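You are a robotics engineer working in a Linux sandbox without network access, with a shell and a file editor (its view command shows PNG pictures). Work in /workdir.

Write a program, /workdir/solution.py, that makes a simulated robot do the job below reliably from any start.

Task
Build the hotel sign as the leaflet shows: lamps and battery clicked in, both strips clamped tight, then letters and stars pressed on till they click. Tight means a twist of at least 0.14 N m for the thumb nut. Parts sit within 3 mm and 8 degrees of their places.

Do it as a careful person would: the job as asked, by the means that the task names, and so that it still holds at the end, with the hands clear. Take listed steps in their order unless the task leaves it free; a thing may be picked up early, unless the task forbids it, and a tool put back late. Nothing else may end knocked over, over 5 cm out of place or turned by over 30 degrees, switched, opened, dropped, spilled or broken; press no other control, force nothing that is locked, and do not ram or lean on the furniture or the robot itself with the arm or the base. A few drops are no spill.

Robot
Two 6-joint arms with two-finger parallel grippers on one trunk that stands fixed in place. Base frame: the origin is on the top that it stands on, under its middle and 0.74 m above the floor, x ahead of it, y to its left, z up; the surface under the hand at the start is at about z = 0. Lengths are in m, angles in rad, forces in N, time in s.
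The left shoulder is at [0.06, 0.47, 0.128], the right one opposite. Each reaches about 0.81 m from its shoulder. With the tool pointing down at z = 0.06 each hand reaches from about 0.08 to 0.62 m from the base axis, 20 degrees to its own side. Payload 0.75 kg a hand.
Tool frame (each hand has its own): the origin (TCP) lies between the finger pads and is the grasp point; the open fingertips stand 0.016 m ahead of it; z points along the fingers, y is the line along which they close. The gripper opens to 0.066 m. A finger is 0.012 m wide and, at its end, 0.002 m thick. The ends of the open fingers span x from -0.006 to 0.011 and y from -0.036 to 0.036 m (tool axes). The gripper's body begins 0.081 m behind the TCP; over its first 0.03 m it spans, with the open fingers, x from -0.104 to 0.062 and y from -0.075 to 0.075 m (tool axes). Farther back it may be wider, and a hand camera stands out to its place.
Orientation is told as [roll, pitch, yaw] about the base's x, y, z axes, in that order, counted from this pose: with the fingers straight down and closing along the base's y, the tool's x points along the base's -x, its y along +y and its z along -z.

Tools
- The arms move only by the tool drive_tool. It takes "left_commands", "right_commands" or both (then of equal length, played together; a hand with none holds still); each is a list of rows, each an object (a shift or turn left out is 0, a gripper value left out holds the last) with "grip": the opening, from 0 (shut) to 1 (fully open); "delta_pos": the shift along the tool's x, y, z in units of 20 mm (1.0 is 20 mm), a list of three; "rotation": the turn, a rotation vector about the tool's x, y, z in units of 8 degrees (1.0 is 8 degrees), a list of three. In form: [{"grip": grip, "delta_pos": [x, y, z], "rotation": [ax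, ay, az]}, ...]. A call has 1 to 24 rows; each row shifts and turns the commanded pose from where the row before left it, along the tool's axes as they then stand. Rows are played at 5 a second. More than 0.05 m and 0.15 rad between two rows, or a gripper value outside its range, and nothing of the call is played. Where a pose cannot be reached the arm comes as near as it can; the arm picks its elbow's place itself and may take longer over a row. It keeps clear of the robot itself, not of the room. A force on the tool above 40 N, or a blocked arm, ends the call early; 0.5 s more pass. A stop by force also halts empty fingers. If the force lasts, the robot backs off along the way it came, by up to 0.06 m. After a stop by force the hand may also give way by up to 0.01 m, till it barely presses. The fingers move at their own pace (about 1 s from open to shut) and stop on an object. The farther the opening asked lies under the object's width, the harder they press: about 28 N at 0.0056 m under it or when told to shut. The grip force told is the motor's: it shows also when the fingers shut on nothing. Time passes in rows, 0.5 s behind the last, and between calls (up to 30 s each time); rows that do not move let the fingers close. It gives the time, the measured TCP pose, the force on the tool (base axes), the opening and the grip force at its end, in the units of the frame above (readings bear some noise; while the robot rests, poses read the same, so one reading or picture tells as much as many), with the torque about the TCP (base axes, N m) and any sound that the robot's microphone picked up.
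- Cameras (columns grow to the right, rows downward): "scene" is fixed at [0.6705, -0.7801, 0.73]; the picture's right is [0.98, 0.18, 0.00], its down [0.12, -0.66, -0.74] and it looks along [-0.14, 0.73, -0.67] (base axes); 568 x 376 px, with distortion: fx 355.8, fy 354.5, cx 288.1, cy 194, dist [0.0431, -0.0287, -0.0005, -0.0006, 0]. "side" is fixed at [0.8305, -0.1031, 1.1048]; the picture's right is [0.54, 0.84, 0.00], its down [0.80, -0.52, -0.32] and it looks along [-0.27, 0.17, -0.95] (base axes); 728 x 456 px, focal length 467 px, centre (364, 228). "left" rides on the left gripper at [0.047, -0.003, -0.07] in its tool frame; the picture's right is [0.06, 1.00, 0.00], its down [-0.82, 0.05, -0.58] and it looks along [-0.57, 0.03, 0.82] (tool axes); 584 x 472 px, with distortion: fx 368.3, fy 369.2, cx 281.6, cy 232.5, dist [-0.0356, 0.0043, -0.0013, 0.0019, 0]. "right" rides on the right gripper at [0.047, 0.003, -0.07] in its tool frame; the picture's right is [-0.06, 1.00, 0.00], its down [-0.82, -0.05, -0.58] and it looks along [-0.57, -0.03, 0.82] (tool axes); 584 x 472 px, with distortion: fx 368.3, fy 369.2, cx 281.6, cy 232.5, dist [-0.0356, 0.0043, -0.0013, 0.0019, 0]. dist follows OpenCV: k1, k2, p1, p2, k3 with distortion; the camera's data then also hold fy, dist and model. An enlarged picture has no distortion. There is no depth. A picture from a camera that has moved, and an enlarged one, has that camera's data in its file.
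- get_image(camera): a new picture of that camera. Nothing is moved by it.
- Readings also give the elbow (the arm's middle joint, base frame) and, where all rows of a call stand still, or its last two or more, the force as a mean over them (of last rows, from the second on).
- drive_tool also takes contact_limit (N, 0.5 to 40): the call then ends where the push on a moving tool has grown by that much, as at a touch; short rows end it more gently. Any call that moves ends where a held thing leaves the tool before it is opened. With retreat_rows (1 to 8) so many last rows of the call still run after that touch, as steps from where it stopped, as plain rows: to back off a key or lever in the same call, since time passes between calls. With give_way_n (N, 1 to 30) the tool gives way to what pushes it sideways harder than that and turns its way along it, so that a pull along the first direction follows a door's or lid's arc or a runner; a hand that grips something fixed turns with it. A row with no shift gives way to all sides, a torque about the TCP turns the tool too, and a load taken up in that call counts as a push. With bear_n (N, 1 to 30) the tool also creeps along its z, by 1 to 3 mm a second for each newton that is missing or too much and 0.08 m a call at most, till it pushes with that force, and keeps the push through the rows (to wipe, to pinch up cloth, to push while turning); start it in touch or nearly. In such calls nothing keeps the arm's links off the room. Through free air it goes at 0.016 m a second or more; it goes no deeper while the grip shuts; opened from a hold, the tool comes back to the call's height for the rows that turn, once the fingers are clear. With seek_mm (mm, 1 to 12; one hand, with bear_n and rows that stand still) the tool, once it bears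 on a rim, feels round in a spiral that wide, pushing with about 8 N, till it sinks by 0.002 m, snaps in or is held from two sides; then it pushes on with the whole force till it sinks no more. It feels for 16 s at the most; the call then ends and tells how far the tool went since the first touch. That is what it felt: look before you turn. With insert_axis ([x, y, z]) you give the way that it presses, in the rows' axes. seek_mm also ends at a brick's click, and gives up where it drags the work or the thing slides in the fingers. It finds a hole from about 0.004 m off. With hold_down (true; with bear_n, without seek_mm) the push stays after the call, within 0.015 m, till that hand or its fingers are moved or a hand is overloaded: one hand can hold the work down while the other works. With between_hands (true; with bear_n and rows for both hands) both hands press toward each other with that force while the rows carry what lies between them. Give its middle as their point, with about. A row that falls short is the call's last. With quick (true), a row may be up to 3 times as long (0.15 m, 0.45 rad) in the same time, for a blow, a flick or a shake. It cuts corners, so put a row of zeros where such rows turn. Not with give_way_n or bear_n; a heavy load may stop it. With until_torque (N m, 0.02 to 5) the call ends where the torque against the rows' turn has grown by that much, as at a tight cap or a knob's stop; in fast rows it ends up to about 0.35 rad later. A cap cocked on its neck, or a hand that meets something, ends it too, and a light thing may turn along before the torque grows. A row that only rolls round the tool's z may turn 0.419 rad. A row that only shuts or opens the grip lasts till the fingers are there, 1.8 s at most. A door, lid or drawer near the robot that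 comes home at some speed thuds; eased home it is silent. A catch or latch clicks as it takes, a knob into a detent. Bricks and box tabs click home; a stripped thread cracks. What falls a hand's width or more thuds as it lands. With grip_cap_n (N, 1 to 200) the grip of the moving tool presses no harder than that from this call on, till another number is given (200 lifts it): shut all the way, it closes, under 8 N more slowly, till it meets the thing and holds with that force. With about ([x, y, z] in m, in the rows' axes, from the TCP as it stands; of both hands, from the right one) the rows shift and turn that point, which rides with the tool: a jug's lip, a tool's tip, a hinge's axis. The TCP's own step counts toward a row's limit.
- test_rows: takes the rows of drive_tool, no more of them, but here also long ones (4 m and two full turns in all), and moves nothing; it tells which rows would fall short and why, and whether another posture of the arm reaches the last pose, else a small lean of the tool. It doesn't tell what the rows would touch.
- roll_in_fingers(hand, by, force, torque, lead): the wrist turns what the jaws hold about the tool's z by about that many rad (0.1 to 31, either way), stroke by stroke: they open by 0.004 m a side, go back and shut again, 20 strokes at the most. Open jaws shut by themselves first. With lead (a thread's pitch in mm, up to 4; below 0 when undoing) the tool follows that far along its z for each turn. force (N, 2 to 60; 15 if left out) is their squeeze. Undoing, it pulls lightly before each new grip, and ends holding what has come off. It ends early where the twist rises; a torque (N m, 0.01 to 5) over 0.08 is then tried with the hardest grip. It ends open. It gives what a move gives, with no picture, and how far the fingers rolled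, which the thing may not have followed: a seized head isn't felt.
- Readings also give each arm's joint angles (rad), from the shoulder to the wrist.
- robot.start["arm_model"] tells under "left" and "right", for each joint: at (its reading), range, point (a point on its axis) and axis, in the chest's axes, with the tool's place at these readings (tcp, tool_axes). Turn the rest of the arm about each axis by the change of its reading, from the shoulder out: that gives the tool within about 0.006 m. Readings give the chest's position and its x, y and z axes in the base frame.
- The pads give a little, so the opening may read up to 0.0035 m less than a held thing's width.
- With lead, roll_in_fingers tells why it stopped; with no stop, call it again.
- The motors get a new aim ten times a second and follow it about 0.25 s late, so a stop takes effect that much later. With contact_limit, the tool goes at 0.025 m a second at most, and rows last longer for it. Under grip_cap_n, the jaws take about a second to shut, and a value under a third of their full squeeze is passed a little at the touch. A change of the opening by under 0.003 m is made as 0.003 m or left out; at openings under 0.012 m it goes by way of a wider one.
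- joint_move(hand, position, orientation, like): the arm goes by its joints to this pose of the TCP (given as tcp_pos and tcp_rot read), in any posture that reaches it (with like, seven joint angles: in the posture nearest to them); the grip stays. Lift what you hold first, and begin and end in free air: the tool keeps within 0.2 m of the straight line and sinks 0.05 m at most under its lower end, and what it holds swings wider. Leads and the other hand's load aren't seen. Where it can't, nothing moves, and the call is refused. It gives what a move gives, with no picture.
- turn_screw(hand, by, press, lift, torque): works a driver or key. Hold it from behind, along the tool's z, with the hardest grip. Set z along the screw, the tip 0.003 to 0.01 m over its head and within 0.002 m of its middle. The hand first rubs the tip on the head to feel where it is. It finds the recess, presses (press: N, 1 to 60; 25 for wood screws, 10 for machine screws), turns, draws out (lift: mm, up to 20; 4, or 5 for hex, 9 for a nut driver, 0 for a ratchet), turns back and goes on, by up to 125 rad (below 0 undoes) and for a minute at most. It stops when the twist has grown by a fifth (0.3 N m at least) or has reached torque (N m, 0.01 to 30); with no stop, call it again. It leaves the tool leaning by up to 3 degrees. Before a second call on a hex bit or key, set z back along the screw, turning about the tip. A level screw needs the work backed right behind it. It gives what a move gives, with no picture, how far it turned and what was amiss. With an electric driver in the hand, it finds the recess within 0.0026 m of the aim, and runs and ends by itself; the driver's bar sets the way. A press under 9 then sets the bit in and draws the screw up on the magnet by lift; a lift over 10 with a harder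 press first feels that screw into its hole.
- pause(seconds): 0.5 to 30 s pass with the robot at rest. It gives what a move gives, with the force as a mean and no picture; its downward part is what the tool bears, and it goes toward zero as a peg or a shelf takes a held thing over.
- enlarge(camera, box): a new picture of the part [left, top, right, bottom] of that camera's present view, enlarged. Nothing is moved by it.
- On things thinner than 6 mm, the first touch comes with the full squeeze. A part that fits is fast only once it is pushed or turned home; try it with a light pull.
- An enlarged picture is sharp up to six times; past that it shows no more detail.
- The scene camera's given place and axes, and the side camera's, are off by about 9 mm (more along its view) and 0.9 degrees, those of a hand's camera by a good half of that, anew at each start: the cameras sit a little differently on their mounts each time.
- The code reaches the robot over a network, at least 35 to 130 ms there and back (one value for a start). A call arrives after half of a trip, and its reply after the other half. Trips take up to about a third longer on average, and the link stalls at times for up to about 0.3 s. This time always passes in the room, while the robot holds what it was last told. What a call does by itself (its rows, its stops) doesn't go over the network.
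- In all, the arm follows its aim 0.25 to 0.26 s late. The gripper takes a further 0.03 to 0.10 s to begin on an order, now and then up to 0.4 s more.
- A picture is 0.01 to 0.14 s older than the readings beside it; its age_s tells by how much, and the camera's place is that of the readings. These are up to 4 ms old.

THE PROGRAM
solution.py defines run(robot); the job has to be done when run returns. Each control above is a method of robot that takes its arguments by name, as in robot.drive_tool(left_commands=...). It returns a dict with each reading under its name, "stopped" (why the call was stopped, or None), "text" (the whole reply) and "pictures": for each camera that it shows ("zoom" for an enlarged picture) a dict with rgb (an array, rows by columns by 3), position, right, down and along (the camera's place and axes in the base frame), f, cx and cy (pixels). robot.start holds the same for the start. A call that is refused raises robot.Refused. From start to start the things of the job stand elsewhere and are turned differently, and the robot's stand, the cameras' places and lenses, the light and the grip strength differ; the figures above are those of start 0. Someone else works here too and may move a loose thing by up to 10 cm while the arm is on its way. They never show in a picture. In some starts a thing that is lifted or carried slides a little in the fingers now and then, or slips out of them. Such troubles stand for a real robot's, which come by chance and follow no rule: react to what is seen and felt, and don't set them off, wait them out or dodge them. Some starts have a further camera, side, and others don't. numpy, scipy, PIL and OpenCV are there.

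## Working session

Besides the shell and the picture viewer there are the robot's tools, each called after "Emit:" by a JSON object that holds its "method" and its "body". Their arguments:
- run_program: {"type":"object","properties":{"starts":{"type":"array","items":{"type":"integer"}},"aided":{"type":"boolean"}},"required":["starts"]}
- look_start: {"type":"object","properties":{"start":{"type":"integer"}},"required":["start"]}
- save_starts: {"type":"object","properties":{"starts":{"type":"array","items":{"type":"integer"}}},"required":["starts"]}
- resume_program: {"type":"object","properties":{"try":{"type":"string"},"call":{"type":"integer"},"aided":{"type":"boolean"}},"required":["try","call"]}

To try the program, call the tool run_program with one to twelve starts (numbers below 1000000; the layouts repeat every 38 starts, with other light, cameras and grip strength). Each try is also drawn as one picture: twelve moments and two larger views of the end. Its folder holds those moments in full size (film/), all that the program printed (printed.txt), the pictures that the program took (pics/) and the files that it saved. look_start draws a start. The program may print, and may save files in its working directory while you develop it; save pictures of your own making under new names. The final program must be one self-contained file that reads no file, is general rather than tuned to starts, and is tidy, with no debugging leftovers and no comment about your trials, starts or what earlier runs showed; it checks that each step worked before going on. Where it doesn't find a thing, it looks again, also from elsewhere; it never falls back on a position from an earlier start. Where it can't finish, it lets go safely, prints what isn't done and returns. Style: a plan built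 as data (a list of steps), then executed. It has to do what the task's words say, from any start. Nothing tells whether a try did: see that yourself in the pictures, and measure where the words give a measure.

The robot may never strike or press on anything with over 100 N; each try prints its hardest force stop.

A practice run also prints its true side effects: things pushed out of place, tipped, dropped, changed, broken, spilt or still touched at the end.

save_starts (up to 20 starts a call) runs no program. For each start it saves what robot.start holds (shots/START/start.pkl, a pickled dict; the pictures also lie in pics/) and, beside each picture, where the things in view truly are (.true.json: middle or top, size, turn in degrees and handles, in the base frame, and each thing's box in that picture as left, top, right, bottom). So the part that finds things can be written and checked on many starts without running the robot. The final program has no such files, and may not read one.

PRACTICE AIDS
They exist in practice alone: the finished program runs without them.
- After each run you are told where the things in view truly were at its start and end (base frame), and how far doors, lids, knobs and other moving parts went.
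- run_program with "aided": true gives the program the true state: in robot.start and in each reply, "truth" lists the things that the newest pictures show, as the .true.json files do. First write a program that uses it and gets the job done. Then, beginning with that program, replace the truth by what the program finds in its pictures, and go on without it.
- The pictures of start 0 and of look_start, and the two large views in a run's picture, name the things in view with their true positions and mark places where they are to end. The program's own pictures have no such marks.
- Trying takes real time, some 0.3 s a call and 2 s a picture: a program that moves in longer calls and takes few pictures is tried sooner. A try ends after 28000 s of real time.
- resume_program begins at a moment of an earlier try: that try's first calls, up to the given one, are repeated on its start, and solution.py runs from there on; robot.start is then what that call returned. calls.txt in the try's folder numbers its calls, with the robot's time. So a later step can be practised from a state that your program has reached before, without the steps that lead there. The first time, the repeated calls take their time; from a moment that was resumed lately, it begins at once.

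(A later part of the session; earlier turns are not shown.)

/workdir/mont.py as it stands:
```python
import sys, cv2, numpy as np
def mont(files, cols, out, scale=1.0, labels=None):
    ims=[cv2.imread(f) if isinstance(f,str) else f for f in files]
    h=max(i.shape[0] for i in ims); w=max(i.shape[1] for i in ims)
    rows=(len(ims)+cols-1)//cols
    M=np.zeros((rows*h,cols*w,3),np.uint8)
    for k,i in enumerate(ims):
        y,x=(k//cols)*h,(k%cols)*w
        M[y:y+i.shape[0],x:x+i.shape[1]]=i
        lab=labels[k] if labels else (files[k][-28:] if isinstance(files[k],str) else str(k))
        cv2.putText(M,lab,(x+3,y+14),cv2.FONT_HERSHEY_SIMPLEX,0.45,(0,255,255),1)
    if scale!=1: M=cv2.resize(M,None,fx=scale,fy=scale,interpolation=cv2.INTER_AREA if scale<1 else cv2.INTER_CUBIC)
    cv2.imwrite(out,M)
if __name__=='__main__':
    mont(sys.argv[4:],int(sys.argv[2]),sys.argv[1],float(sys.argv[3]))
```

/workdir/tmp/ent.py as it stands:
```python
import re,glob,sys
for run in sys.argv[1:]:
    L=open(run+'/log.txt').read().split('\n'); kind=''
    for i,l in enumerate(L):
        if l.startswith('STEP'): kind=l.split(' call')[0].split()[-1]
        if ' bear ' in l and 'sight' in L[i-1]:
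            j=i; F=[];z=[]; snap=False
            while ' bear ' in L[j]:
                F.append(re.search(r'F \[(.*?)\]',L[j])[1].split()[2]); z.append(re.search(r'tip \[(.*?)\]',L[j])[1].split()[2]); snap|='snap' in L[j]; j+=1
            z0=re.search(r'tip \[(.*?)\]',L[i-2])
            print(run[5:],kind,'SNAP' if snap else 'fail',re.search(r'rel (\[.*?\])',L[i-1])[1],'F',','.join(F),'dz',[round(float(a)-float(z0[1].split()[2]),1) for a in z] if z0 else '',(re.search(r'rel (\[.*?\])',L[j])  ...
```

```bash
cd /workdir && sed -n 180,250p runs/023_start27/log.txt | cut -c1-260; python3 tmp/ent.py runs/023_* runs/022_* runs/021_*
```

```text
  sight 0.91 rel [-2.   1.6 22.   0.4 -0.2 -0.3] K [ 0.1  0.1 20. ] case 0.77 [ 510.6   98.3    0.1 -163.3    0.1] v060
     l glide #165 t 198.4 tip [548.6  72.4  24.4] dq [  0  21  -2 -10 -16  10] lag [ 4 -6 -9 -7 -6  4] F [-5.7  1.9  1.2] Mz -0.14 w 41.2 31.4  
  sight 0.93 rel [ 0.1  1.  11.5  0.9 -0.3 -0. ] K [ 0.1  0.  19.9] case 0.75 [ 509.3   97.8   -0.  -163.4    0.3] v061
     l inch #167 t 199.7 tip [549.6  72.7  25.5] dq [ 2  0 -1 -7 -4  6] lag [ -2 -23  -8  -3  -3   0] F [ 2.3 -0.3  0. ] Mz -0.14 w 41.2 31.4  
  sight 0.94 rel [-0.  -0.3 12.   0.6 -0.2 -0.1] K [ 0.1  0.  20. ] case 0.75 [ 510.1   98.9   -0.  -163.3    0.3] v062
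     l inch #169 t 201.1 tip [548.2  72.2  16.8] dq [ -2   0  35 -23 -47  31] lag [  2 -23  -2  -1  -4   5] F [ 7.5 -4.5  4.9] Mz -0.31 w 41.2 31.7  
  sight 0.95 rel [ 0.3 -0.3  5.  -0.1 -1.1  0.1] K [ 0.1 -0.  19.9] case 0.75 [ 509.    98.4   -0.2 -163.4    0.3] v063
     l bear #171 t 203.4 tip [548.3  73.   17.5] dq [-3 -2  1 16 -3  2] lag [ 3 14  7 23 12 -2] F [ 4.  -4.4 11.9] Mz -0.04 w 41.2 31.9  
     l bear #172 t 205.0 tip [548.3  73.1  16.6] dq [-4  0  0 17 -4 -4] lag [ 0 31 13 34 12  3] F [ 6.  -4.7 18.9] Mz 0.04 w 41.2 31.9  
     l bear #173 t 206.6 tip [548.5  73.3  15.4] dq [-5  0  0 23 -5 -5] lag [ 1 47 16 38 10  3] F [-0.3 -1.6 23.4] Mz 0.17 w 41.2 32.0  
     l bear #174 t 208.2 tip [548.   73.7  12.7] dq [ -7   2  -1  31  -3 -16] lag [-4 65 24 42 14 15] F [ 5.9 -3.3 31.5] Mz -0.13 w 41.2 31.8  
     l bear #175 t 209.3 tip [548.4  73.7  13.4] dq [ -5  -2  -2  23  -2 -22] lag [  0 -23  -4   0   0   0] F [-0.6  0.2  2.7] Mz 0.23 w 41.2 31.9 stopped in row 3 (left hand): the force on the tool passed its limit at 45 N (the readings are from after the sto
     l bear #176 t 210.7 tip [548.3  73.3  13.6] dq [ 0  0  0 -3  0  3] lag [  0 -12   0  13   3  -3] F [-2.4  1.   3.1] Mz 0.17 w 41.2 32.0  
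  sight 0.86 rel [ 0.5  0.3  1.   2.9 -4.9 -1.1] K [ 0.4 -0.1 19.4] case 0.75 [ 509.    99.1   -0.  -163.4    0.2] v064
     l inch #178 t 212.1 tip [545.7  74.9  19.3] dq [  0   0 -32  24  59 -33] lag [  0 -23 -23   5   7  -7] F [-10.8   7.4  -6. ] Mz 0.21 w 41.2 31.4  
  sight 0.97 rel [ 0.6  0.4  1.3  7.3 -4.  -0.5] K [ 0.3 -0.  19.6] case 0.70 [ 507.   100.6    4.  -164.2    3.4] v065
     l glide #180 t 213.4 tip [542.   78.1  24.8] dq [  44  -19   55 -188   -3  143] lag [  3 -71  -1 -16   2 -12] F [12.  -7.2 -8.3] Mz -0.1 w 41.2 31.6  
   case 0.29 None err [-0.2 -0.2  0.5  0.5  0.6  1.1] v066
!!! TROUBLE in sight the case can't be made out v067
     l glide #182 t 214.7 tip [536.8  92.3  46.6] dq [ 17 -47  -4  41  89 -44] lag [  1 -85  -4  -1   8 -11] F [ 16.   -9.3 -10.5] Mz 0.13 w 41.2 31.5  
  onward 1.9 ([475, 355, 6, 0, 0], 'REST', 'lean', 33, 'elbow 1.60') tip [-0.  -0.8  5.3] firm [0.2]
     l glide #183 t 215.6 tip [533.   94.8  53.2] dq [  0  -2 -30  27  61 -29] lag [  1 -71 -22   0   6 -19] F [ -1.3   0.8 -11. ] Mz 0.16 w 41.2 32.1  
     l jump #184 t 217.0 tip [478.6 378.   79.8] dq [ 588 -364  543 -100  242  865] lag [  4 -45   8  -1   5   6] F [10.1  0.6 -2.4] Mz 0.17 w 41.2 32.0  
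     l glide #185 t 218.2 tip [474.6 355.2  21.4] dq [ -54   82   93  -61 -174   84] lag [-3 -2  1 -5 -4  4] F [2.7 0.2 3.9] Mz -0.17 w 41.2 32.2  
     l glide #186 t 219.4 tip [474.6 354.7  12.2] dq [  0  19   7 -12 -19  23] lag [-3  2  1 -4 -8  2] F [-1.2  2.3  9.2] Mz -0.24 w 41.2 32.2  
     l grip #187 t 221.2 tip [474.6 354.7  12.2] dq [0 0 0 0 0 0] lag [-3  2  1 -4 -8  2] F [-1.2  0.1 -0. ] Mz 0.09 w 57.0 0.0  
     l glide #188 t 222.7 tip [473.9 373.6  73.5] dq [  44 -112  -60   63  155  -79] lag [  1 -39 -18   1  12 -12] F [ 0.  -0.9 -5.6] Mz 0.17 w 57.0 0.1  
     l jump #189 t 224.5 tip [425.9 122.8 138.2] dq [-813  220 -712  621  360  725] lag [ -4  -7 -10   5   0   4] F [-9.2  9.1 -3.7] Mz -0.01 w 57.0 0.1  
     l grip #190 t 226.3 tip [426.7 123.2 137.5] dq [ 0  2 -1  4  0  0] lag [-4 -9 -9  1  0  4] F [ 2.5 -2.6  2. ] Mz 0.0 w 66.0 0.0  
   case 0.33 [ 499.1  152.8    0.  -173.4    0.1] err [-0.2 -0.2  0.5  0.2  0.3  1.1] v068
     l jump #192 t 230.0 tip [475.1 349.2 177.1] dq [ 664  -37   33 -404  356 -447] lag [  4 -44   1  -9   5  -2] F [13.7 -0.8  1.2] Mz 0.06 w 66.0 0.1  
  shots v069
  route lamp [477 353   8   0   0] ('left', 'lean', 15, 'open', 57, 'tip', [0, -1, 6], 'elbow 1.55')
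     l jump #194 t 232.1 tip [477.2 364.3  82. ] dq [ -22 -211  581  133 -702 -634] lag [ -3 -42   3   2  -7  -4] F [10.3 -0.7  0. ] Mz -0.06 w 66.0 0.1  
  thing 0.98 [476.3 353.3   7.2  -0.2   0.6] change [-0.5 -0.1 -0.7 -0.9 -0.2 -0. ] v070
     l glide #196 t 233.3 tip [475.6 353.4  40.3] dq [ -23   44   87  -28 -152   25] lag [ -1  -2   1 -10  -5  10] F [ 1.7 -0.2  3.5] Mz -0.08 w 66.0 0.1  
  thing 0.90 [476.  354.    6.8  -0.2   0.5] change [-0.2  0.7 -0.4  1.1  0.1 -0. ] v071
     l glide #198 t 234.4 tip [475.5 353.6  12.6] dq [ -5  47  28   0 -71  14] lag [-4 -2  3  3 -8  4] F [1.6 0.6 3.2] Mz -0.01 w 57.0 0.1  
     l grip #199 t 236.1 tip [475.3 352.9  11.6] dq [-2  1  2  0 -4  3] lag [-2 -3  1  3 -4  1] F [0.9 0.8 7.1] Mz -0.04 w 41.2 31.6  
     l glide #200 t 237.5 tip [474.1 361.6  73.2] dq [  19 -101  -73   30  173  -40] lag [  3 -39 -18   0   9  -3] F [-0.8 -0.1 -5.2] Mz 0.05 w 41.2 32.1  
  load 0.95 K [ 2.3  0.  20.5] v072
  onward 0.6 ([533, 121, 7, 7, 0], 'SEAT', 'lean', 14, 'elbow 0.79') tip [ 0.  -0.4  5.3] firm [0.2]
     l jump #202 t 239.5 tip [530.1 133.7  91.8] dq [-420  423 -770   71  204 -618] lag [ -1   0 -27   1  10  -5] F [-12.2   7.4  -1.8] Mz -0.01 w 41.2 32.0  
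  sight 0.57 rel [-0.8 15.5 79.3 -0.1 -0.2 -0. ] K [ 2.2  0.  20.6] case 0.84 [ 499.3  151.9   -0.  -173.4    0.1] v073
     l glide #204 t 241.3 tip [532.2 120.8  36.2] dq [ -20   85   29   -5 -105    4] lag [-3 -6 -1  0 -5  0] F [ 3.5 -1.4  2.3] Mz -0.05 w 41.2 31.9  
  sight 0.81 rel [-0.6  0.4 23.5  0.5  0.2 -0.1] K [ 2.4 -0.  20.3] case 0.81 [ 498.5  153.1    0.1 -173.5    0.3] v074
     l glide #206 t 242.4 tip [531.1 122.2  22.7] dq [  0   5  35  -3 -43   8] lag [ 4 -5 -4 -7 -2  6] F [ 2.  -1.2  2.5] Mz -0.04 w 41.2 31.6  
  sight 0.92 rel [-1.1  1.  10.   1.4 -0.2 -0. ] K [ 2.3 -0.1 20.3] case 0.74 [ 498.3  153.4    0.2 -173.4    0.3] v075
     l inch #208 t 243.7 tip [531.8 121.3  21.4] dq [  0   0   4  -4 -11   2] lag [  0 -22  -8  -1   2   5] F [ 6.  -3.2  1.4] Mz -0.01 w 41.2 31.8  
  sight 0.77 rel [-0.2 -0.2  9.7  0.9 -0.4  0.1] K [ 2.1 -0.  20.5] case 0.75 [ 498.2  153.5   -0.1 -173.5    0.2] v076
     l inch #210 t 245.1 tip [532.4 121.   17.4] dq [  0   0  16  -2 -24   5] lag [  0 -22   4   0  -7   5] F [ 7.3 -3.8  7.9] Mz -0.12 w 41.2 32.0  
  sight 0.71 rel [ 0.3 -0.6  5.3  1.1 -0.8  0.1] K [ 2.  -0.  20.5] case 0.73 [ 498.2  153.7   -0.1 -173.5    0.2] v077
     l bear #212 t 247.2 tip [532.5 122.   16.4] dq [-1 -1  5  7 -5  0] lag [ 1 12  2 15  9  0] F [-1.6 -0.3 10. ] Mz 0.02 w 41.2 31.4  
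     l bear #213 t 248.8 tip [532.4 122.7  15.1] dq [-5  1  0 18  0 -7] lag [ 0 33 14 13  9  8] F [ 2.5 -2.6 18.7] Mz 0.08 w 41.2 32.0  
     l bear #214 t 250.4 tip [532.1 122.1  11.7] dq [-7  4  2 17 -7 -1] lag [-1 46 16 17 14  1] F [ 6.4 -4.3 21.7] Mz 0.04 w 41.2 31.3  [('heard', 'snap')]
     l bear #215 t 252.7 tip [532.1 122.2  12.6] dq [ 0 -2  1  0  0  0] lag [  0 -10  -2   6   1   0] F [ 9.2 -5.7  9.5] Mz -0.11 w 41.2 32.0  
  sight 0.71 rel [ 0.5  0.1  0.5  1.3 -2.7 -0.6] K [ 2.2 -0.1 20.6] case 0.75 [ 498.5  153.7    0.1 -173.5    0.5] v078
     l grip #217 t 254.5 tip [532.7 122.4  11.3] dq [ 1  0  4  0 -4  0] lag [ -1 -10  -6   6   5   0] F [ 7.8 -4.7  2. ] Mz -0.05 w 57.0 0.0  
     l glide #218 t 255.9 tip [529.5 129.9  67.2] dq [  7 -64 -73  11 150 -20] lag [  4 -51 -14  -2   5   1] F [ 0.1  0.6 -4.1] Mz -0.01 w 57.0 0.0  
  KEPT lamp [-30.   35.    6.9 180.    0. ] v079
STEP 6 set the case within reach call 218 t 255.9 cpu 46 MB 240
  DRAG [ 498  154    0 -174    0] ('->', [545, 116, 0, -174, 0], 'left', [-2, 0, 14], 'lean', -33, 4)
     l jump #219 t 258.6 tip [476.2 151.3  80.8] dq [-262 -325  603  731 -387  964] lag [ -3 -45   6  11  -7   1] F [ 7.4 -8.7 -0.9] Mz 0.2 w 57.0 0.0  
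     l grip #220 t 259.6 tip [475.9 152.7  80.3] dq [-1 -4 11 12 -7 -4] lag [ -2 -41  -5  -1   0   5] F [ 7.  -7.6 -0.7] Mz 0.13 w 66.0 0.0  
   case 0.76 [ 498.7  153.3    0.  -173.1    0.1] err [-0.1 -0.2  0.7  0.7  0.2  0.5] v080
     l glide #222 t 260.9 tip [498.1 154.2  41. ] dq [ 38  96 -19  30 -84 -15] lag [  3  -3 -13  10 -10  -8] F [-6.9  6.   1.6] Mz 0.16 w 38.0 0.1  
     l glide #224 t 262.2 tip [499.7 153.6  14.5] dq [  0  44  24  44 -58 -61] lag [ 3 -3  3  7 -9 -5] F [ 0.5 -3.   4. ] Mz 0.16 w 38.0 0.0  
     l grip #225 t 263.2 tip [499.5 153.2  13. ] dq [ 0  2  2  1 -5  0] lag [ 3 -5  1  6 -4 -5] F [-1.2  0.   5.2] Mz -0.08 w 25.8 31.6  
     l glide #226 t 264.6 tip [540.9 120.7   8.8] dq [  14  180 -325  -96  129  146] lag [  4  -3 -30   4   0   3] F [-12.7  11.3   1. ] Mz -0.29 w 26.2 31.4  
     l grip #228 t 265.9 tip [542.9 119.8  10.6] dq [  0   5 -10   6   0  -5] lag [  4  -8 -20  -2   0   8] F [-7.  6.  1.] Mz 0.16 w 37.7 0.0  
     l glide #229 t 267.3 tip [523.7 117.6  71.2] dq [ -28 -114   -9  -46  126   56] lag [ -2 -49   1   4   2   1] F [ 9.3 -8.5 -0.8] Mz -0.13 w 37.7 0.0  
023_start27 lamp SNAP [-0.3  0.4  5.5 -0.3  1.1 -0.2] F 9.6,16.,1.4 dz [-1.7, -4.4, -4.0] [-0.3 -0.3  0.3 -1.7  2.7 -0.8]
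023_start27 lamp SNAP [-0.3  0.2  5.5  1.5  0.5  0.1] F 8.7,16.6,20.5,5.8 dz [-1.3, -2.5, -6.5, -6.5] [-0.4 -0.   0.4  1.2  1.1 -0.3]
023_start27 lamp SNAP [-0.  -1.   6.7 -0.8  0.1  0.3] F 11.1,15.7,25.2,1.2 dz [-1.2, -4.8, -6.4, -6.4] [ 0.1  0.2  0.3 -0.4  0.1  0.1]
023_start27 lamp fail [ 0.3 -0.3  5.  -0.1 -1.1  0.1] F 11.9,18.9,23.4,31.5,2.7,3.1 dz [0.7, -0.2, -1.4, -4.1, -3.4, -3.2] [ 0.5  0.3  1.   2.9 -4.9 -1.1]
023_start27 lamp SNAP [ 0.3 -0.6  5.3  1.1 -0.8  0.1] F 10.,18.7,21.7,9.5 dz [-1.0, -2.3, -5.7, -4.8] [ 0.5  0.1  0.5  1.3 -2.7 -0.6]
023_start27 battery SNAP [-0.3  0.2  4.6  0.5  0.7  0.1] F 8.2,17.4,3. dz [0.0, -4.2, -5.2] [-0.3 -0.2 -0.6  1.7  0.7  0.3]
023_start5 lamp SNAP [-0.1 -0.   5.6  0.4 -0.9 -0.1] F 8.5,14.4,24.8,-0. dz [-2.4, -4.9, -6.2, -6.2] [ 0.2 -0.1  0.3  0.8 -0.4 -0. ]
023_start5 lamp SNAP [ 0.1 -0.6  5.5  0.3  0.3  0.3] F 12.5,16.6,5. dz [-1.0, -4.9, -4.8] [ 0.1 -0.4 -0.1 -0.5 -0.2 -0.1]
023_start5 lamp SNAP [-0.1  0.3  5.  -0.2 -0.2  0.2] F 10.3,20.9,24.3,4.6 dz [-0.4, -2.2, -5.6, -5.4] [-0.2  0.3 -0.3  2.9  1.3 -0.9]
023_start5 lamp SNAP [-0.3  0.6  5.5  0.2 -0.  -0. ] F 10.,18.7,21.6,4.3 dz [-0.6, -3.0, -6.4, -6.0] [-0.6  0.1 -0.4  2.7  1.6 -1. ]
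023_start5 battery fail [-0.2  0.5  4.5  0.2 -0.2 -0.1] F 13.3,17.8,24.4,35.5,2.9,4.9 dz [-0.7, -2.5, -4.1, -4.0, -3.9, -3.2] [ 0.   0.4  0.3  3.8 -1.6  0.7]
023_start5 battery SNAP [-0.2  0.7  6.9 -0.3  0.6 -0.4] F 7.9,16.8,23.4,7.1 dz [-3.3, -5.7, -9.3, -8.9] [-0.1 -0.1 -1.   0.9  0.4  0.4]
021_start1 lamp SNAP [-0.8 -0.5  6.5 -0.3  0.7 -0.3] F 10.6,15.3,28.5,7.7 dz [-0.4, -4.5, -6.3, -6.4] [-0.8 -0.2  0.6 -0.1  0.2 -0.5]
021_start1 lamp SNAP [ 0.   0.1  6.1 -0.3  0.5 -0.5] F 8.9,17.,-0.5 dz [-2.1, -5.5, -6.1] [ 0.1  0.1 -0.2 -0.9  0.2 -0.8]
021_start1 lamp SNAP [-0.1  1.1  6.6  1.4  0.5 -0.3] F 8.5,13.8,26.1,3.3 dz [-2.0, -6.1, -8.4, -8.4] [ 0.   0.1 -0.   1.9  0.3  0.7]
021_start1 lamp SNAP [ 0.3  0.1  4.8 -0.2  0.5  0.3] F 10.6,15.4,-0.5 dz [-1.3, -4.1, -5.4] [ 0.3  0.2 -0.2 -0.6  0.3  0.1]
021_start1 battery fail [ 2.4 -1.7  5.3 -0.4 -0.9 -0.1] F 12.7,17.1,21.5,30.2,31.4,34.,4.8 dz [-0.4, -1.0, -2.4, -3.2, -3.4, -13.0, -13.1] [ 0.1  0.2  5.8 -3.3  0.3  0.7]
021_start1 battery fail [ 1.7 -1.   6.1 -1.3 -0.1  0.4] F 10.3,22.5,27.9,29.1,33.7,5.5,3.7 dz [-0.9, -1.0, -1.1, -1.2, -1.3, 0.2, 0.3] [ 2.1  0.   6.1  0.2 -0.2  3. ]
021_start1 battery fail [ 2.9 -1.4  6.3 -0.8 -1.4  0.3] F 10.7,20.1,24.5,30.4,32.9,40.,3.4 dz [-0.8, -1.5, -1.5, -1.6, -2.2, -0.8, -0.8] [ 3.7 -0.5  6.2 -2.6 -0.7  3.8]
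021_start1 battery fail [ 0.6 -0.7  6.2 -0.7 -0.8  0.2] F 11.3,23.8,23.8,28.4,34.4,5.4,4.9 dz [0.5, 0.5, 0.5, -0.9, -1.1, 1.7, 0.0] [ 0.5 -0.6  6.5  0.4 -0.9  1.9]
021_start1 battery fail [ 1.1  0.6  6.5 -0.4 -1.6  0.2] F 13.9,19.1,23.8,30.,5.,3. dz [-0.7, -0.8, -0.8, -1.0, -0.6, -0.6] [ 0.5  1.4  6.4  1.  -1.5  1.8]
021_start1 battery fail [ 0.4 -4.7  6.6 -3.9 -2.   0.2] F 11.4,20.2,24.4,35.5,32.8,38.2,4.3 dz [-0.3, -0.3, -0.3, -0.3, -0.5, 0.4, 0.5] [ 1.1 -3.3  6.6 -4.  -1.4  3.7]
021_start27 lamp SNAP [ 0.3 -0.5  5.7 -0.2  0.  -0.2] F 9.2,14.3,-0.8 dz [-1.2, -6.3, -6.5] [-0.4  0.  -0.1 -1.6  0.8  0.3]
021_start27 lamp SNAP [ 0.2 -0.4  5.5 -0.6 -0.4  0.1] F 9.7,16.6,8.2 dz [-0.3, -4.9, -5.5] [ 0.4  0.3 -0.2 -0.9  0.   0.2]
021_start27 lamp SNAP [-0.  -0.8  6.4 -0.3 -0.4  0.2] F 10.,16.7,3. dz [-1.1, -3.8, -4.8] [-0.   0.1  0.7  0.1 -0.7 -0. ]
021_start27 lamp SNAP [ 0.2 -0.5  4.9 -0.4 -0.9 -0. ] F 13.2,17.4,24.9,5.8 dz [-1.8, -3.8, -5.6, -5.3] [ 0.6  0.4  0.1  3.3 -3.9 -1.3]
021_start27 battery SNAP [-0.3  0.8  5.5  0.2  0.7 -0.2] F 9.2,16.,20.6,1.4 dz [1.3, -1.4, -4.2, -4.3] [-0.2 -0.  -0.6  1.7  0.7  0.7]
021_start3 lamp SNAP [ 0.6 -1.   7.9  0.6  0.1 -0.1] F 8.3,15.3,8.7 dz [-0.8, -5.3, -5.4] [ 1.  -1.8  2.3 -0.2  0.   0. ]
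021_start3 lamp SNAP [ 0.1 -0.4  5.4 -0.1 -0.2  0.2] F 10.8,14.2,5.4 dz [-0.4, -4.5, -4.5] [ 0.1  0.2 -0.1 -0.6 -0.6  0.1]
021_start3 lamp SNAP [ 0.2 -0.8  5.9 -1.  -0.9 -0.2] F 9.3,15.8,20.5,2.7 dz [-0.7, -3.3, -6.9, -6.9] [ 0.3 -0.1 -0.4  0.2 -1.3 -1.6]
021_start3 lamp SNAP [ 0.2 -0.5  6.9 -0.1  0.7  0.1] F 6.9,16.7,25.6,3.7 dz [-1.5, -2.8, -6.8, -7.0] [ 0.4 -0.3 -0.5 -2.7 -1.  -0.8]
021_start3 battery SNAP [-0.1  1.   5.5  0.8  0.8 -0.3] F 5.2,17.4,22.8,4.8 dz [-0.5, -4.0, -6.9, -6.9] [-0.1 -0.5 -1.2  0.5  0.6 -0.2]
021_start5 lamp SNAP [-0.1 -0.2  5.8 -0.2  0.2  0.1] F 11.2,15.8,1.6 dz [-0.8, -6.1, -6.6] [0.1 0.2 0.4 0.  0.4 0.2]
021_start5 lamp SNAP [-0.3 -0.5  5.6 -0.2 -1.5 -0.2] F 8.3,16.8,24.9,8. dz [-1.1, -5.1, -6.3, -6.7] [-0.1 -0.4 -0.4 -3.1  0.6  1.1]
021_start5 lamp fail [ 1.6 -2.1  9.7 -0.1  0.4  0.2] F 8.9,23.2,29.,29.3,1.6,5.5 dz [-4.5, -5.0, -6.8, -6.8, -8.2, -7.8] [-1.4 -0.9  6.4 -3.5 -0.5  1.9]
021_start5 lamp SNAP [-0.  -0.3  6.3  0.2  1.1  0.2] F 13.5,16.2,6.8 dz [-2.4, -6.4, -6.0] [ 0.  -0.4 -0.6 -0.3  1.7  0. ]
021_start5 lamp SNAP [-0.1  0.   4.7 -0.4 -0.5  0.3] F 10.8,15.,1.5 dz [-0.9, -5.4, -6.2] [-0.2  0.1 -0.3 -0.5 -0.4  0.3]
021_start5 battery SNAP [-0.2  0.5  4.5  0.1  0.7  0.4] F 10.3,15.8,19.2,1. dz [-1.8, -2.7, -7.3, -7.4] [-0.   0.1 -0.9  1.7  0.3  0.8]
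```

```bash
cd /workdir && grep -n "STEP\|TROUBLE\|route\|DRAG\|onward\|KEPT\|load" runs/023_start5/log.txt | sed -n '30,120p' | cut -c1-220; cat tmp/plan.py
```

```text
281:STEP 6 set the case within reach call 270 t 297.4 cpu 52 MB 238
282:  DRAG [467  11   0 -86   0] None
283:STEP 7 click in the battery call 270 t 297.4 cpu 53 MB 238
284:  route battery [ 568 -270    6  147    1] ('right', 'lean', 28, 'open', 43, 'tip', [-2, 0, 7], 'elbow 1.22')
295:  load 0.96 K [ 0.8  0.2 19.7] v089
296:  onward 5.5 ([363, -95, 0, -80, 0], 'REST', 'lean', 28, 'elbow 1.57') tip [-0.9 -0.1  5.3] firm [0.]
303:  route battery [362 -95   0 -80   0] ('right', 'lean', 28, 'open', 43, 'tip', [-2, 0, 7], 'elbow 1.58')
315:  load 0.89 K [-0.6 -0.1 21.4] v092
316:  onward 2.4 ([507, -48, 7, -86, 0], 'SEAT', 'lean', 25, 'elbow 0.73') tip [-1.6  0.   7.3] firm [0.]
336:!!! TROUBLE in sight the case can't be made out v100
338:  onward 1.7 ([363, -95, 0, -80, 0], 'REST', 'lean', 23, 'elbow 1.54') tip [-1.6 -0.1  6.4] firm [0.]
353:  route battery [361 -95   0 -80   0] ('right', 'lean', 15, 'open', 43, 'tip', [-1, 0, 8], 'elbow 1.45')
363:  load 0.91 K [ 2.2  0.3 23.1] v105
364:  onward 1.1 ([495, -76, 7, -87, 0], 'SEAT', 'lean', 14, 'elbow 0.74') tip [ 0.1 -0.1  7.8] firm [0.]
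384:  KEPT battery [62.  35.   6.9  0.   0. ] v113
385:STEP 8 lay on the letter strip call 362 t 398.1 cpu 60 MB 238
386:  route letter strip [ 524 -341   17 -180    0] ('right', 'lean', 22, 'open', 65, 'tip', [-1, 0, 2], 'elbow 1.64')
395:  load 0.93 K [ 3.8 -0.  16.5] v116
396:  onward 0.6 ([422, -18, 22, -87, 0], 'SEAT', 'lean', 21, 'elbow 1.02') tip [0.2 0.  1. ] firm [0.]
413:  KEPT letter strip [  0.  -35.1  22.    0.1   0. ] v122
414:STEP 9 lay on the star strip call 388 t 429.7 cpu 62 MB 238
415:  route star strip [ 526 -424   18 -180    0] ('right', 'lean', -28, 'open', 65, 'tip', [-2, 0, 2], 'elbow 1.78')
424:  load 0.88 K [ 5.1  0.  16.7] v125
425:  onward 2.1 ([491, -15, 22, -87, 0], 'SEAT', 'lean', -28, 'elbow 0.69') tip [-0.4  0.   1.6] firm [0.]
441:  KEPT star strip [-0.2 35.2 22.   0.4  0. ] v132
442:STEP 10 lay on a clamp bar call 413 t 451.4 cpu 64 MB 238
443:  route bar [ 454 -278   17   90    0] None
444:!!! TROUBLE in pick no way is seen to bring the bar to its place v133
449:  DRAG [455 -16   0 -87   0] ('->', [494, -5, 0, -75, 0], 'right', [95, -35, 23], 'lean', 8, 4)
462:  DRAG [490  -4   0 -75   0] None
463:  route bar [ 458 -225   16   90    7] ('right', 'lean', 22, 'open', 35, 'tip', [0, 1, 2], 'elbow 0.99')
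472:  load 0.81 K [ 2.8  0.  13.2] v140
473:  onward inf False tip [-0.1  2.  -1.7] firm [0.]
474:!!! TROUBLE in fetch the bar lies badly in the fingers v141
475:  onward inf False tip [-0.1  2.  -1.7] firm [0.]
486:  route bar [ 462 -276   13   91    7] ('right', 'lean', 24, 'open', 35, 'tip', [0, -1, 2], 'elbow 1.74')
495:  load 0.86 K [ 1.9 -0.  18.7] v146
496:  onward 3.3 ([388, -20, 0, 180, 0], 'REST', 'lean', 22, 'elbow 1.22') tip [-0.  -0.7  3.8] firm [0.]
499:!!! TROUBLE in put the bar has slipped out of the fingers v147
from dev import *
import resource
def load(run):
    n=int(run.split('start')[1])%38; b=Builder(FakeRobot(n)); d=pk(f'runs/{run}/world.pkl')
    for k,T,tr in d['things']:
        b.world.things.append(Thing(k,T))
        if tr: b.world.things[-1].shape=TRAY
    b.calibration.state[:]=d['state']; b.survey=lambda:None; b.look_round(); return b
def p3(T): return np.round(np.r_[T[:2,3]*1000,yaw_of(T)/DEG]).astype(int).tolist()
def lean(T): return round(math.acos(np.clip(-T[2,2],-1,1))/DEG*(1 if T[2,0]>=0 else -1))
def dry(b,trail):
    out=[]
    def drag(hand,hold,width,path):
        b.case.pose=path[-1]; out.append(f'-{hand.name[0]} w{width*1000:.0f} x{apply(hold,TIP)[0]*1000:.0f} l{lean(hold)} n{len(path)}-> {p3(b.case.pose)}')
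    b.drag=drag
    for st in make_plan()[1:-1]:
        t=time.process_time()
        if st.skill is Builder.bring:
            out.append(f'\n  BRING {p3(b.case.pose)}'); trail.append(b.case.pose); b.bring(*st.arguments); out.append('(%.0fs)\n   '%(time.process_time()-t))
        elif st.skill is Builder.tighten:
            c=[b.spindle(h,b.case.pose@st.arguments[1],b.world.relief()) for h in b.hands]; k=int(np.argmin([x[1] for x in c])); out.append('spin %s%d/%.1f;'%('lr'[k],len(c[k][0]),c[k][1]))
        else:
            kind,seat=st.arguments
            if not b.world.of(kind): out.append(f'no {kind};'); continue
            th=min(b.world.of(kind),key=lambda t:min(e.grip(t.middle) for e in b.ease.values())); msg=kind.replace(' strip','S')
            for _ in range(4):
                hand,T,op=b.route(th,b.case.pose@seat)
                if not hand: msg+=' NOWAY'; break
                hold=inv(th.pose)@T
                c,_,pose,turn=b.onward(hand,th,hold[None],np.array([min(holds_of(GRIPS[kind])[1],key=lambda x:abs(x+0.012-op))]),np.zeros(1),b.case.pose@seat,1.0)
                msg+=f' {hand.name[0]}{lean(T)}'
                if pose is None: msg+=' STUCK'; break
                if turn is not None: msg+='=%.1f'%c+('/e%.2f'%hand.ik(pose@hold)[2] if hand.ik(pose@hold)[2]<0.45 else ''); break
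                th.pose=level(pose,b.world.floor(kind,pose)); msg+='>'
            b.keep(th,seat); out.append(msg+(' (%.0fs)'%(time.process_time()-t) if time.process_time()-t>8 else '')+';')
    trail.append(b.case.pose)
    return ' '.join(out)
def sketch(b):
    im=np.full((330,520,3),255,np.uint8)
    f=lambda P:np.round(np.c_[(0.65-P[:,1])*400,(0.82-P[:,0])*400]).astype(np.int32)
    for t in b.world.things:
        cv2.polylines(im,[cv2.convexHull(f(apply(t.pose,t.shape.point)))],True,(0,0,0) if t.kind!='leaflet' else (0,140,255))
    for h in b.hands: cv2.circle(im,tuple(f(h.shoulder[None])[0].tolist()),int(0.58*400),(200,200,200))
    return im,f
if __name__=='__main__':
    ims=[]
    for run in sys.argv[1:]:
        t=time.process_time(); b=load(run); t1=time.process_time()-t; im,f=sketch(b); trail=[]
        print(run,'load %.0f'%t1,dry(b,trail),'\n  cpu %.0f MB %.0f'%(time.process_time()-t,resource.getrusage(resource.RUSAGE_SELF).ru_maxrss/1024),flush=True)
        for T,c in zip(trail[1:],((0,0,255),(0,180,0),(255,0,0))):
            cv2.polylines(im,[cv2.convexHull(f(apply(T,OUTLINE)))],True,c); cv2.circle(im,tuple(f(apply(T,[(0.12,-0.035,0)]))[0].tolist()),3,c,-1)
        cv2.putText(im,run,(5,20),0,0.6,(0,0,0)); cv2.imwrite(f'tmp/plan_{run}.png',im)
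```

```bash
cd /workdir && grep -n "STEP\|TROUBLE\|route\|DRAG\|onward\|KEPT\|load" runs/023_start27/log.txt | sed -n '25,120p' | cut -c1-220; cat dev.py
```

```text
198:!!! TROUBLE in sight the case can't be made out v067
200:  onward 1.9 ([475, 355, 6, 0, 0], 'REST', 'lean', 33, 'elbow 1.60') tip [-0.  -0.8  5.3] firm [0.2]
212:  route lamp [477 353   8   0   0] ('left', 'lean', 15, 'open', 57, 'tip', [0, -1, 6], 'elbow 1.55')
220:  load 0.95 K [ 2.3  0.  20.5] v072
221:  onward 0.6 ([533, 121, 7, 7, 0], 'SEAT', 'lean', 14, 'elbow 0.79') tip [ 0.  -0.4  5.3] firm [0.2]
239:  KEPT lamp [-30.   35.    6.9 180.    0. ] v079
240:STEP 6 set the case within reach call 218 t 255.9 cpu 46 MB 240
241:  DRAG [ 498  154    0 -174    0] ('->', [545, 116, 0, -174, 0], 'left', [-2, 0, 14], 'lean', -33, 4)
254:  DRAG [ 534  120    0 -173    0] ('->', [545, 33, 0, -138, 0], 'right', [132, 34, 14], 'lean', 22, 11)
272:  DRAG [ 538   41    0 -139    0] ('->', [474, 69, 0, -110, 0], 'left', [-132, 37, 15], 'lean', -37, 9)
291:  DRAG [ 483   73    0 -110    0] ('->', [477, 44, 0, -108, 0], 'left', [-132, -35, 13], 'lean', 0, 2)
303:  DRAG [ 484   56    0 -107    0] ('->', [452, 9, 0, -89, 0], 'left', [-132, -35, 13], 'lean', 0, 6)
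316:  DRAG [457  15   0 -88   0] ('->', [476, 26, 0, -98, 0], 'left', [-132, -35, 13], 'lean', 0, 3)
328:  DRAG [468  25   0 -97   0] ('->', [475, 28, 0, -100, 0], 'left', [-132, -35, 13], 'lean', 0, 1)
340:  DRAG [ 471   26    0 -100    0] ('->', [478, 29, 0, -103, 0], 'left', [-132, -35, 13], 'lean', 0, 1)
352:STEP 7 click in the battery call 339 t 389.0 cpu 62 MB 241
353:  route battery [ 562 -173    6  161    1] ('right', 'lean', 15, 'open', 43, 'tip', [-1, 0, 8], 'elbow 0.83')
364:  load 0.87 K [ 1.7 -0.1 23.3] v100
365:  onward 1.6 ([498, -40, 7, -102, 0], 'SEAT', 'lean', 15, 'elbow 0.66') tip [-0.2  0.   8.1] firm [0.3]
383:  KEPT battery [62.  35.   6.9  0.   0. ] v107
384:STEP 8 lay on the letter strip call 367 t 423.1 cpu 63 MB 241
385:  route letter strip [ 528 -292   16 -180    0] ('right', 'lean', 22, 'open', 65, 'tip', [-1, 0, 2], 'elbow 1.55')
394:  load 0.94 K [ 3.8  0.  14.7] v110
395:  onward 0.8 ([441, 34, 22, -103, 0], 'SEAT', 'lean', 21, 'elbow 0.73') tip [-0.5 -0.  -0.7] firm [0.]
import pickle, glob, sys, time, json
_ns=globals()
for _f in sorted(glob.glob('/workdir/src/[a-m]_*.py')): exec(compile(open(_f).read(),_f,'exec'),_ns)
from mont import mont
def draw(v,items,scale=2,crop=None):
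    im=cv2.resize(np.clip(v.rgb,0,255).astype(np.uint8)[:,:,::-1],None,fx=scale,fy=scale,interpolation=cv2.INTER_CUBIC)
    m=cv2.resize(v.free,None,fx=scale,fy=scale,interpolation=cv2.INTER_NEAREST)
    cs,_=cv2.findContours(m,cv2.RETR_LIST,cv2.CHAIN_APPROX_SIMPLE); cv2.drawContours(im,cs,-1,(255,120,0),1)
    for shape,T in items:
        _,uv,n,col,w,J=v.edges(shape,T)
        if not len(uv): continue
        gap,clear=v.match(uv,n,col,2)
        for p,g,c in zip(uv,gap,clear):
            x,y=((p+0.5)*scale-0.5).round().astype(int)
            cv2.rectangle(im,(x,y),(x+(scale>1),y+(scale>1)),(0,255,0) if abs(g)<1 and c>0.4 else (255,0,255),-1)
    if crop is not None:
        x,y,r=[int(k*scale) for k in crop]; im=cv2.copyMakeBorder(im,r,r,r,r,0); x=np.clip(x,0,im.shape[1]-2*r); y=np.clip(y,0,im.shape[0]-2*r); im=im[y:y+2*r,x:x+2*r].copy()
    return im
def rectify(v,T,z,xr,yr,res,grid=10):
    xs=np.arange(xr[0],xr[1],res); ys=np.arange(yr[1],yr[0],-res); X,Y=np.meshgrid(xs,ys)
    uv=v.pixels(np.stack([X,Y,0*X+z],-1)*MM,T).astype(np.float32)
    im=np.clip(cv2.remap(v.rgb,uv,None,cv2.INTER_CUBIC),0,255).astype(np.uint8)[:,:,::-1].copy()
    if grid:
      for x in np.arange(np.ceil(xr[0]/grid)*grid,xr[1],grid):
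        for y in np.arange(np.ceil(yr[0]/grid)*grid,yr[1],grid):
            cv2.drawMarker(im,(int(round((x-xr[0])/res)),int(round((yr[1]-y)/res))),(0,200,0) if abs(x)>1e-6 and abs(y)>1e-6 else (255,0,255),cv2.MARKER_CROSS,5,1)
    return im
def pk(f): return pickle.load(open(f,'rb'))
np.set_printoptions(precision=2,suppress=True,linewidth=160)
def six(d): return np.r_[d[:3]/MM,d[3:]/DEG]
def loadv(f):
    d=pk(f); v=View.__new__(View); v.rgb=(cv2.imdecode(d['png'],1)[:,:,::-1]+0.5 if 'png' in d else d['rgb']).astype(np.float32); v.f,v.c,v.free,v.camera=d['f'],d['c'],cv2.imdecode(d['free'],0) if 'png' in d else d['free'],d['camera']; v.built=d.get('built'); v.size=np.array(v.rgb.shape[1::-1]); v.plans={}; return v,d['poses']
class FakeRobot:
    def __init__(s,n): s.start=pk(f'/workdir/shots/{n}/start.pkl')
```

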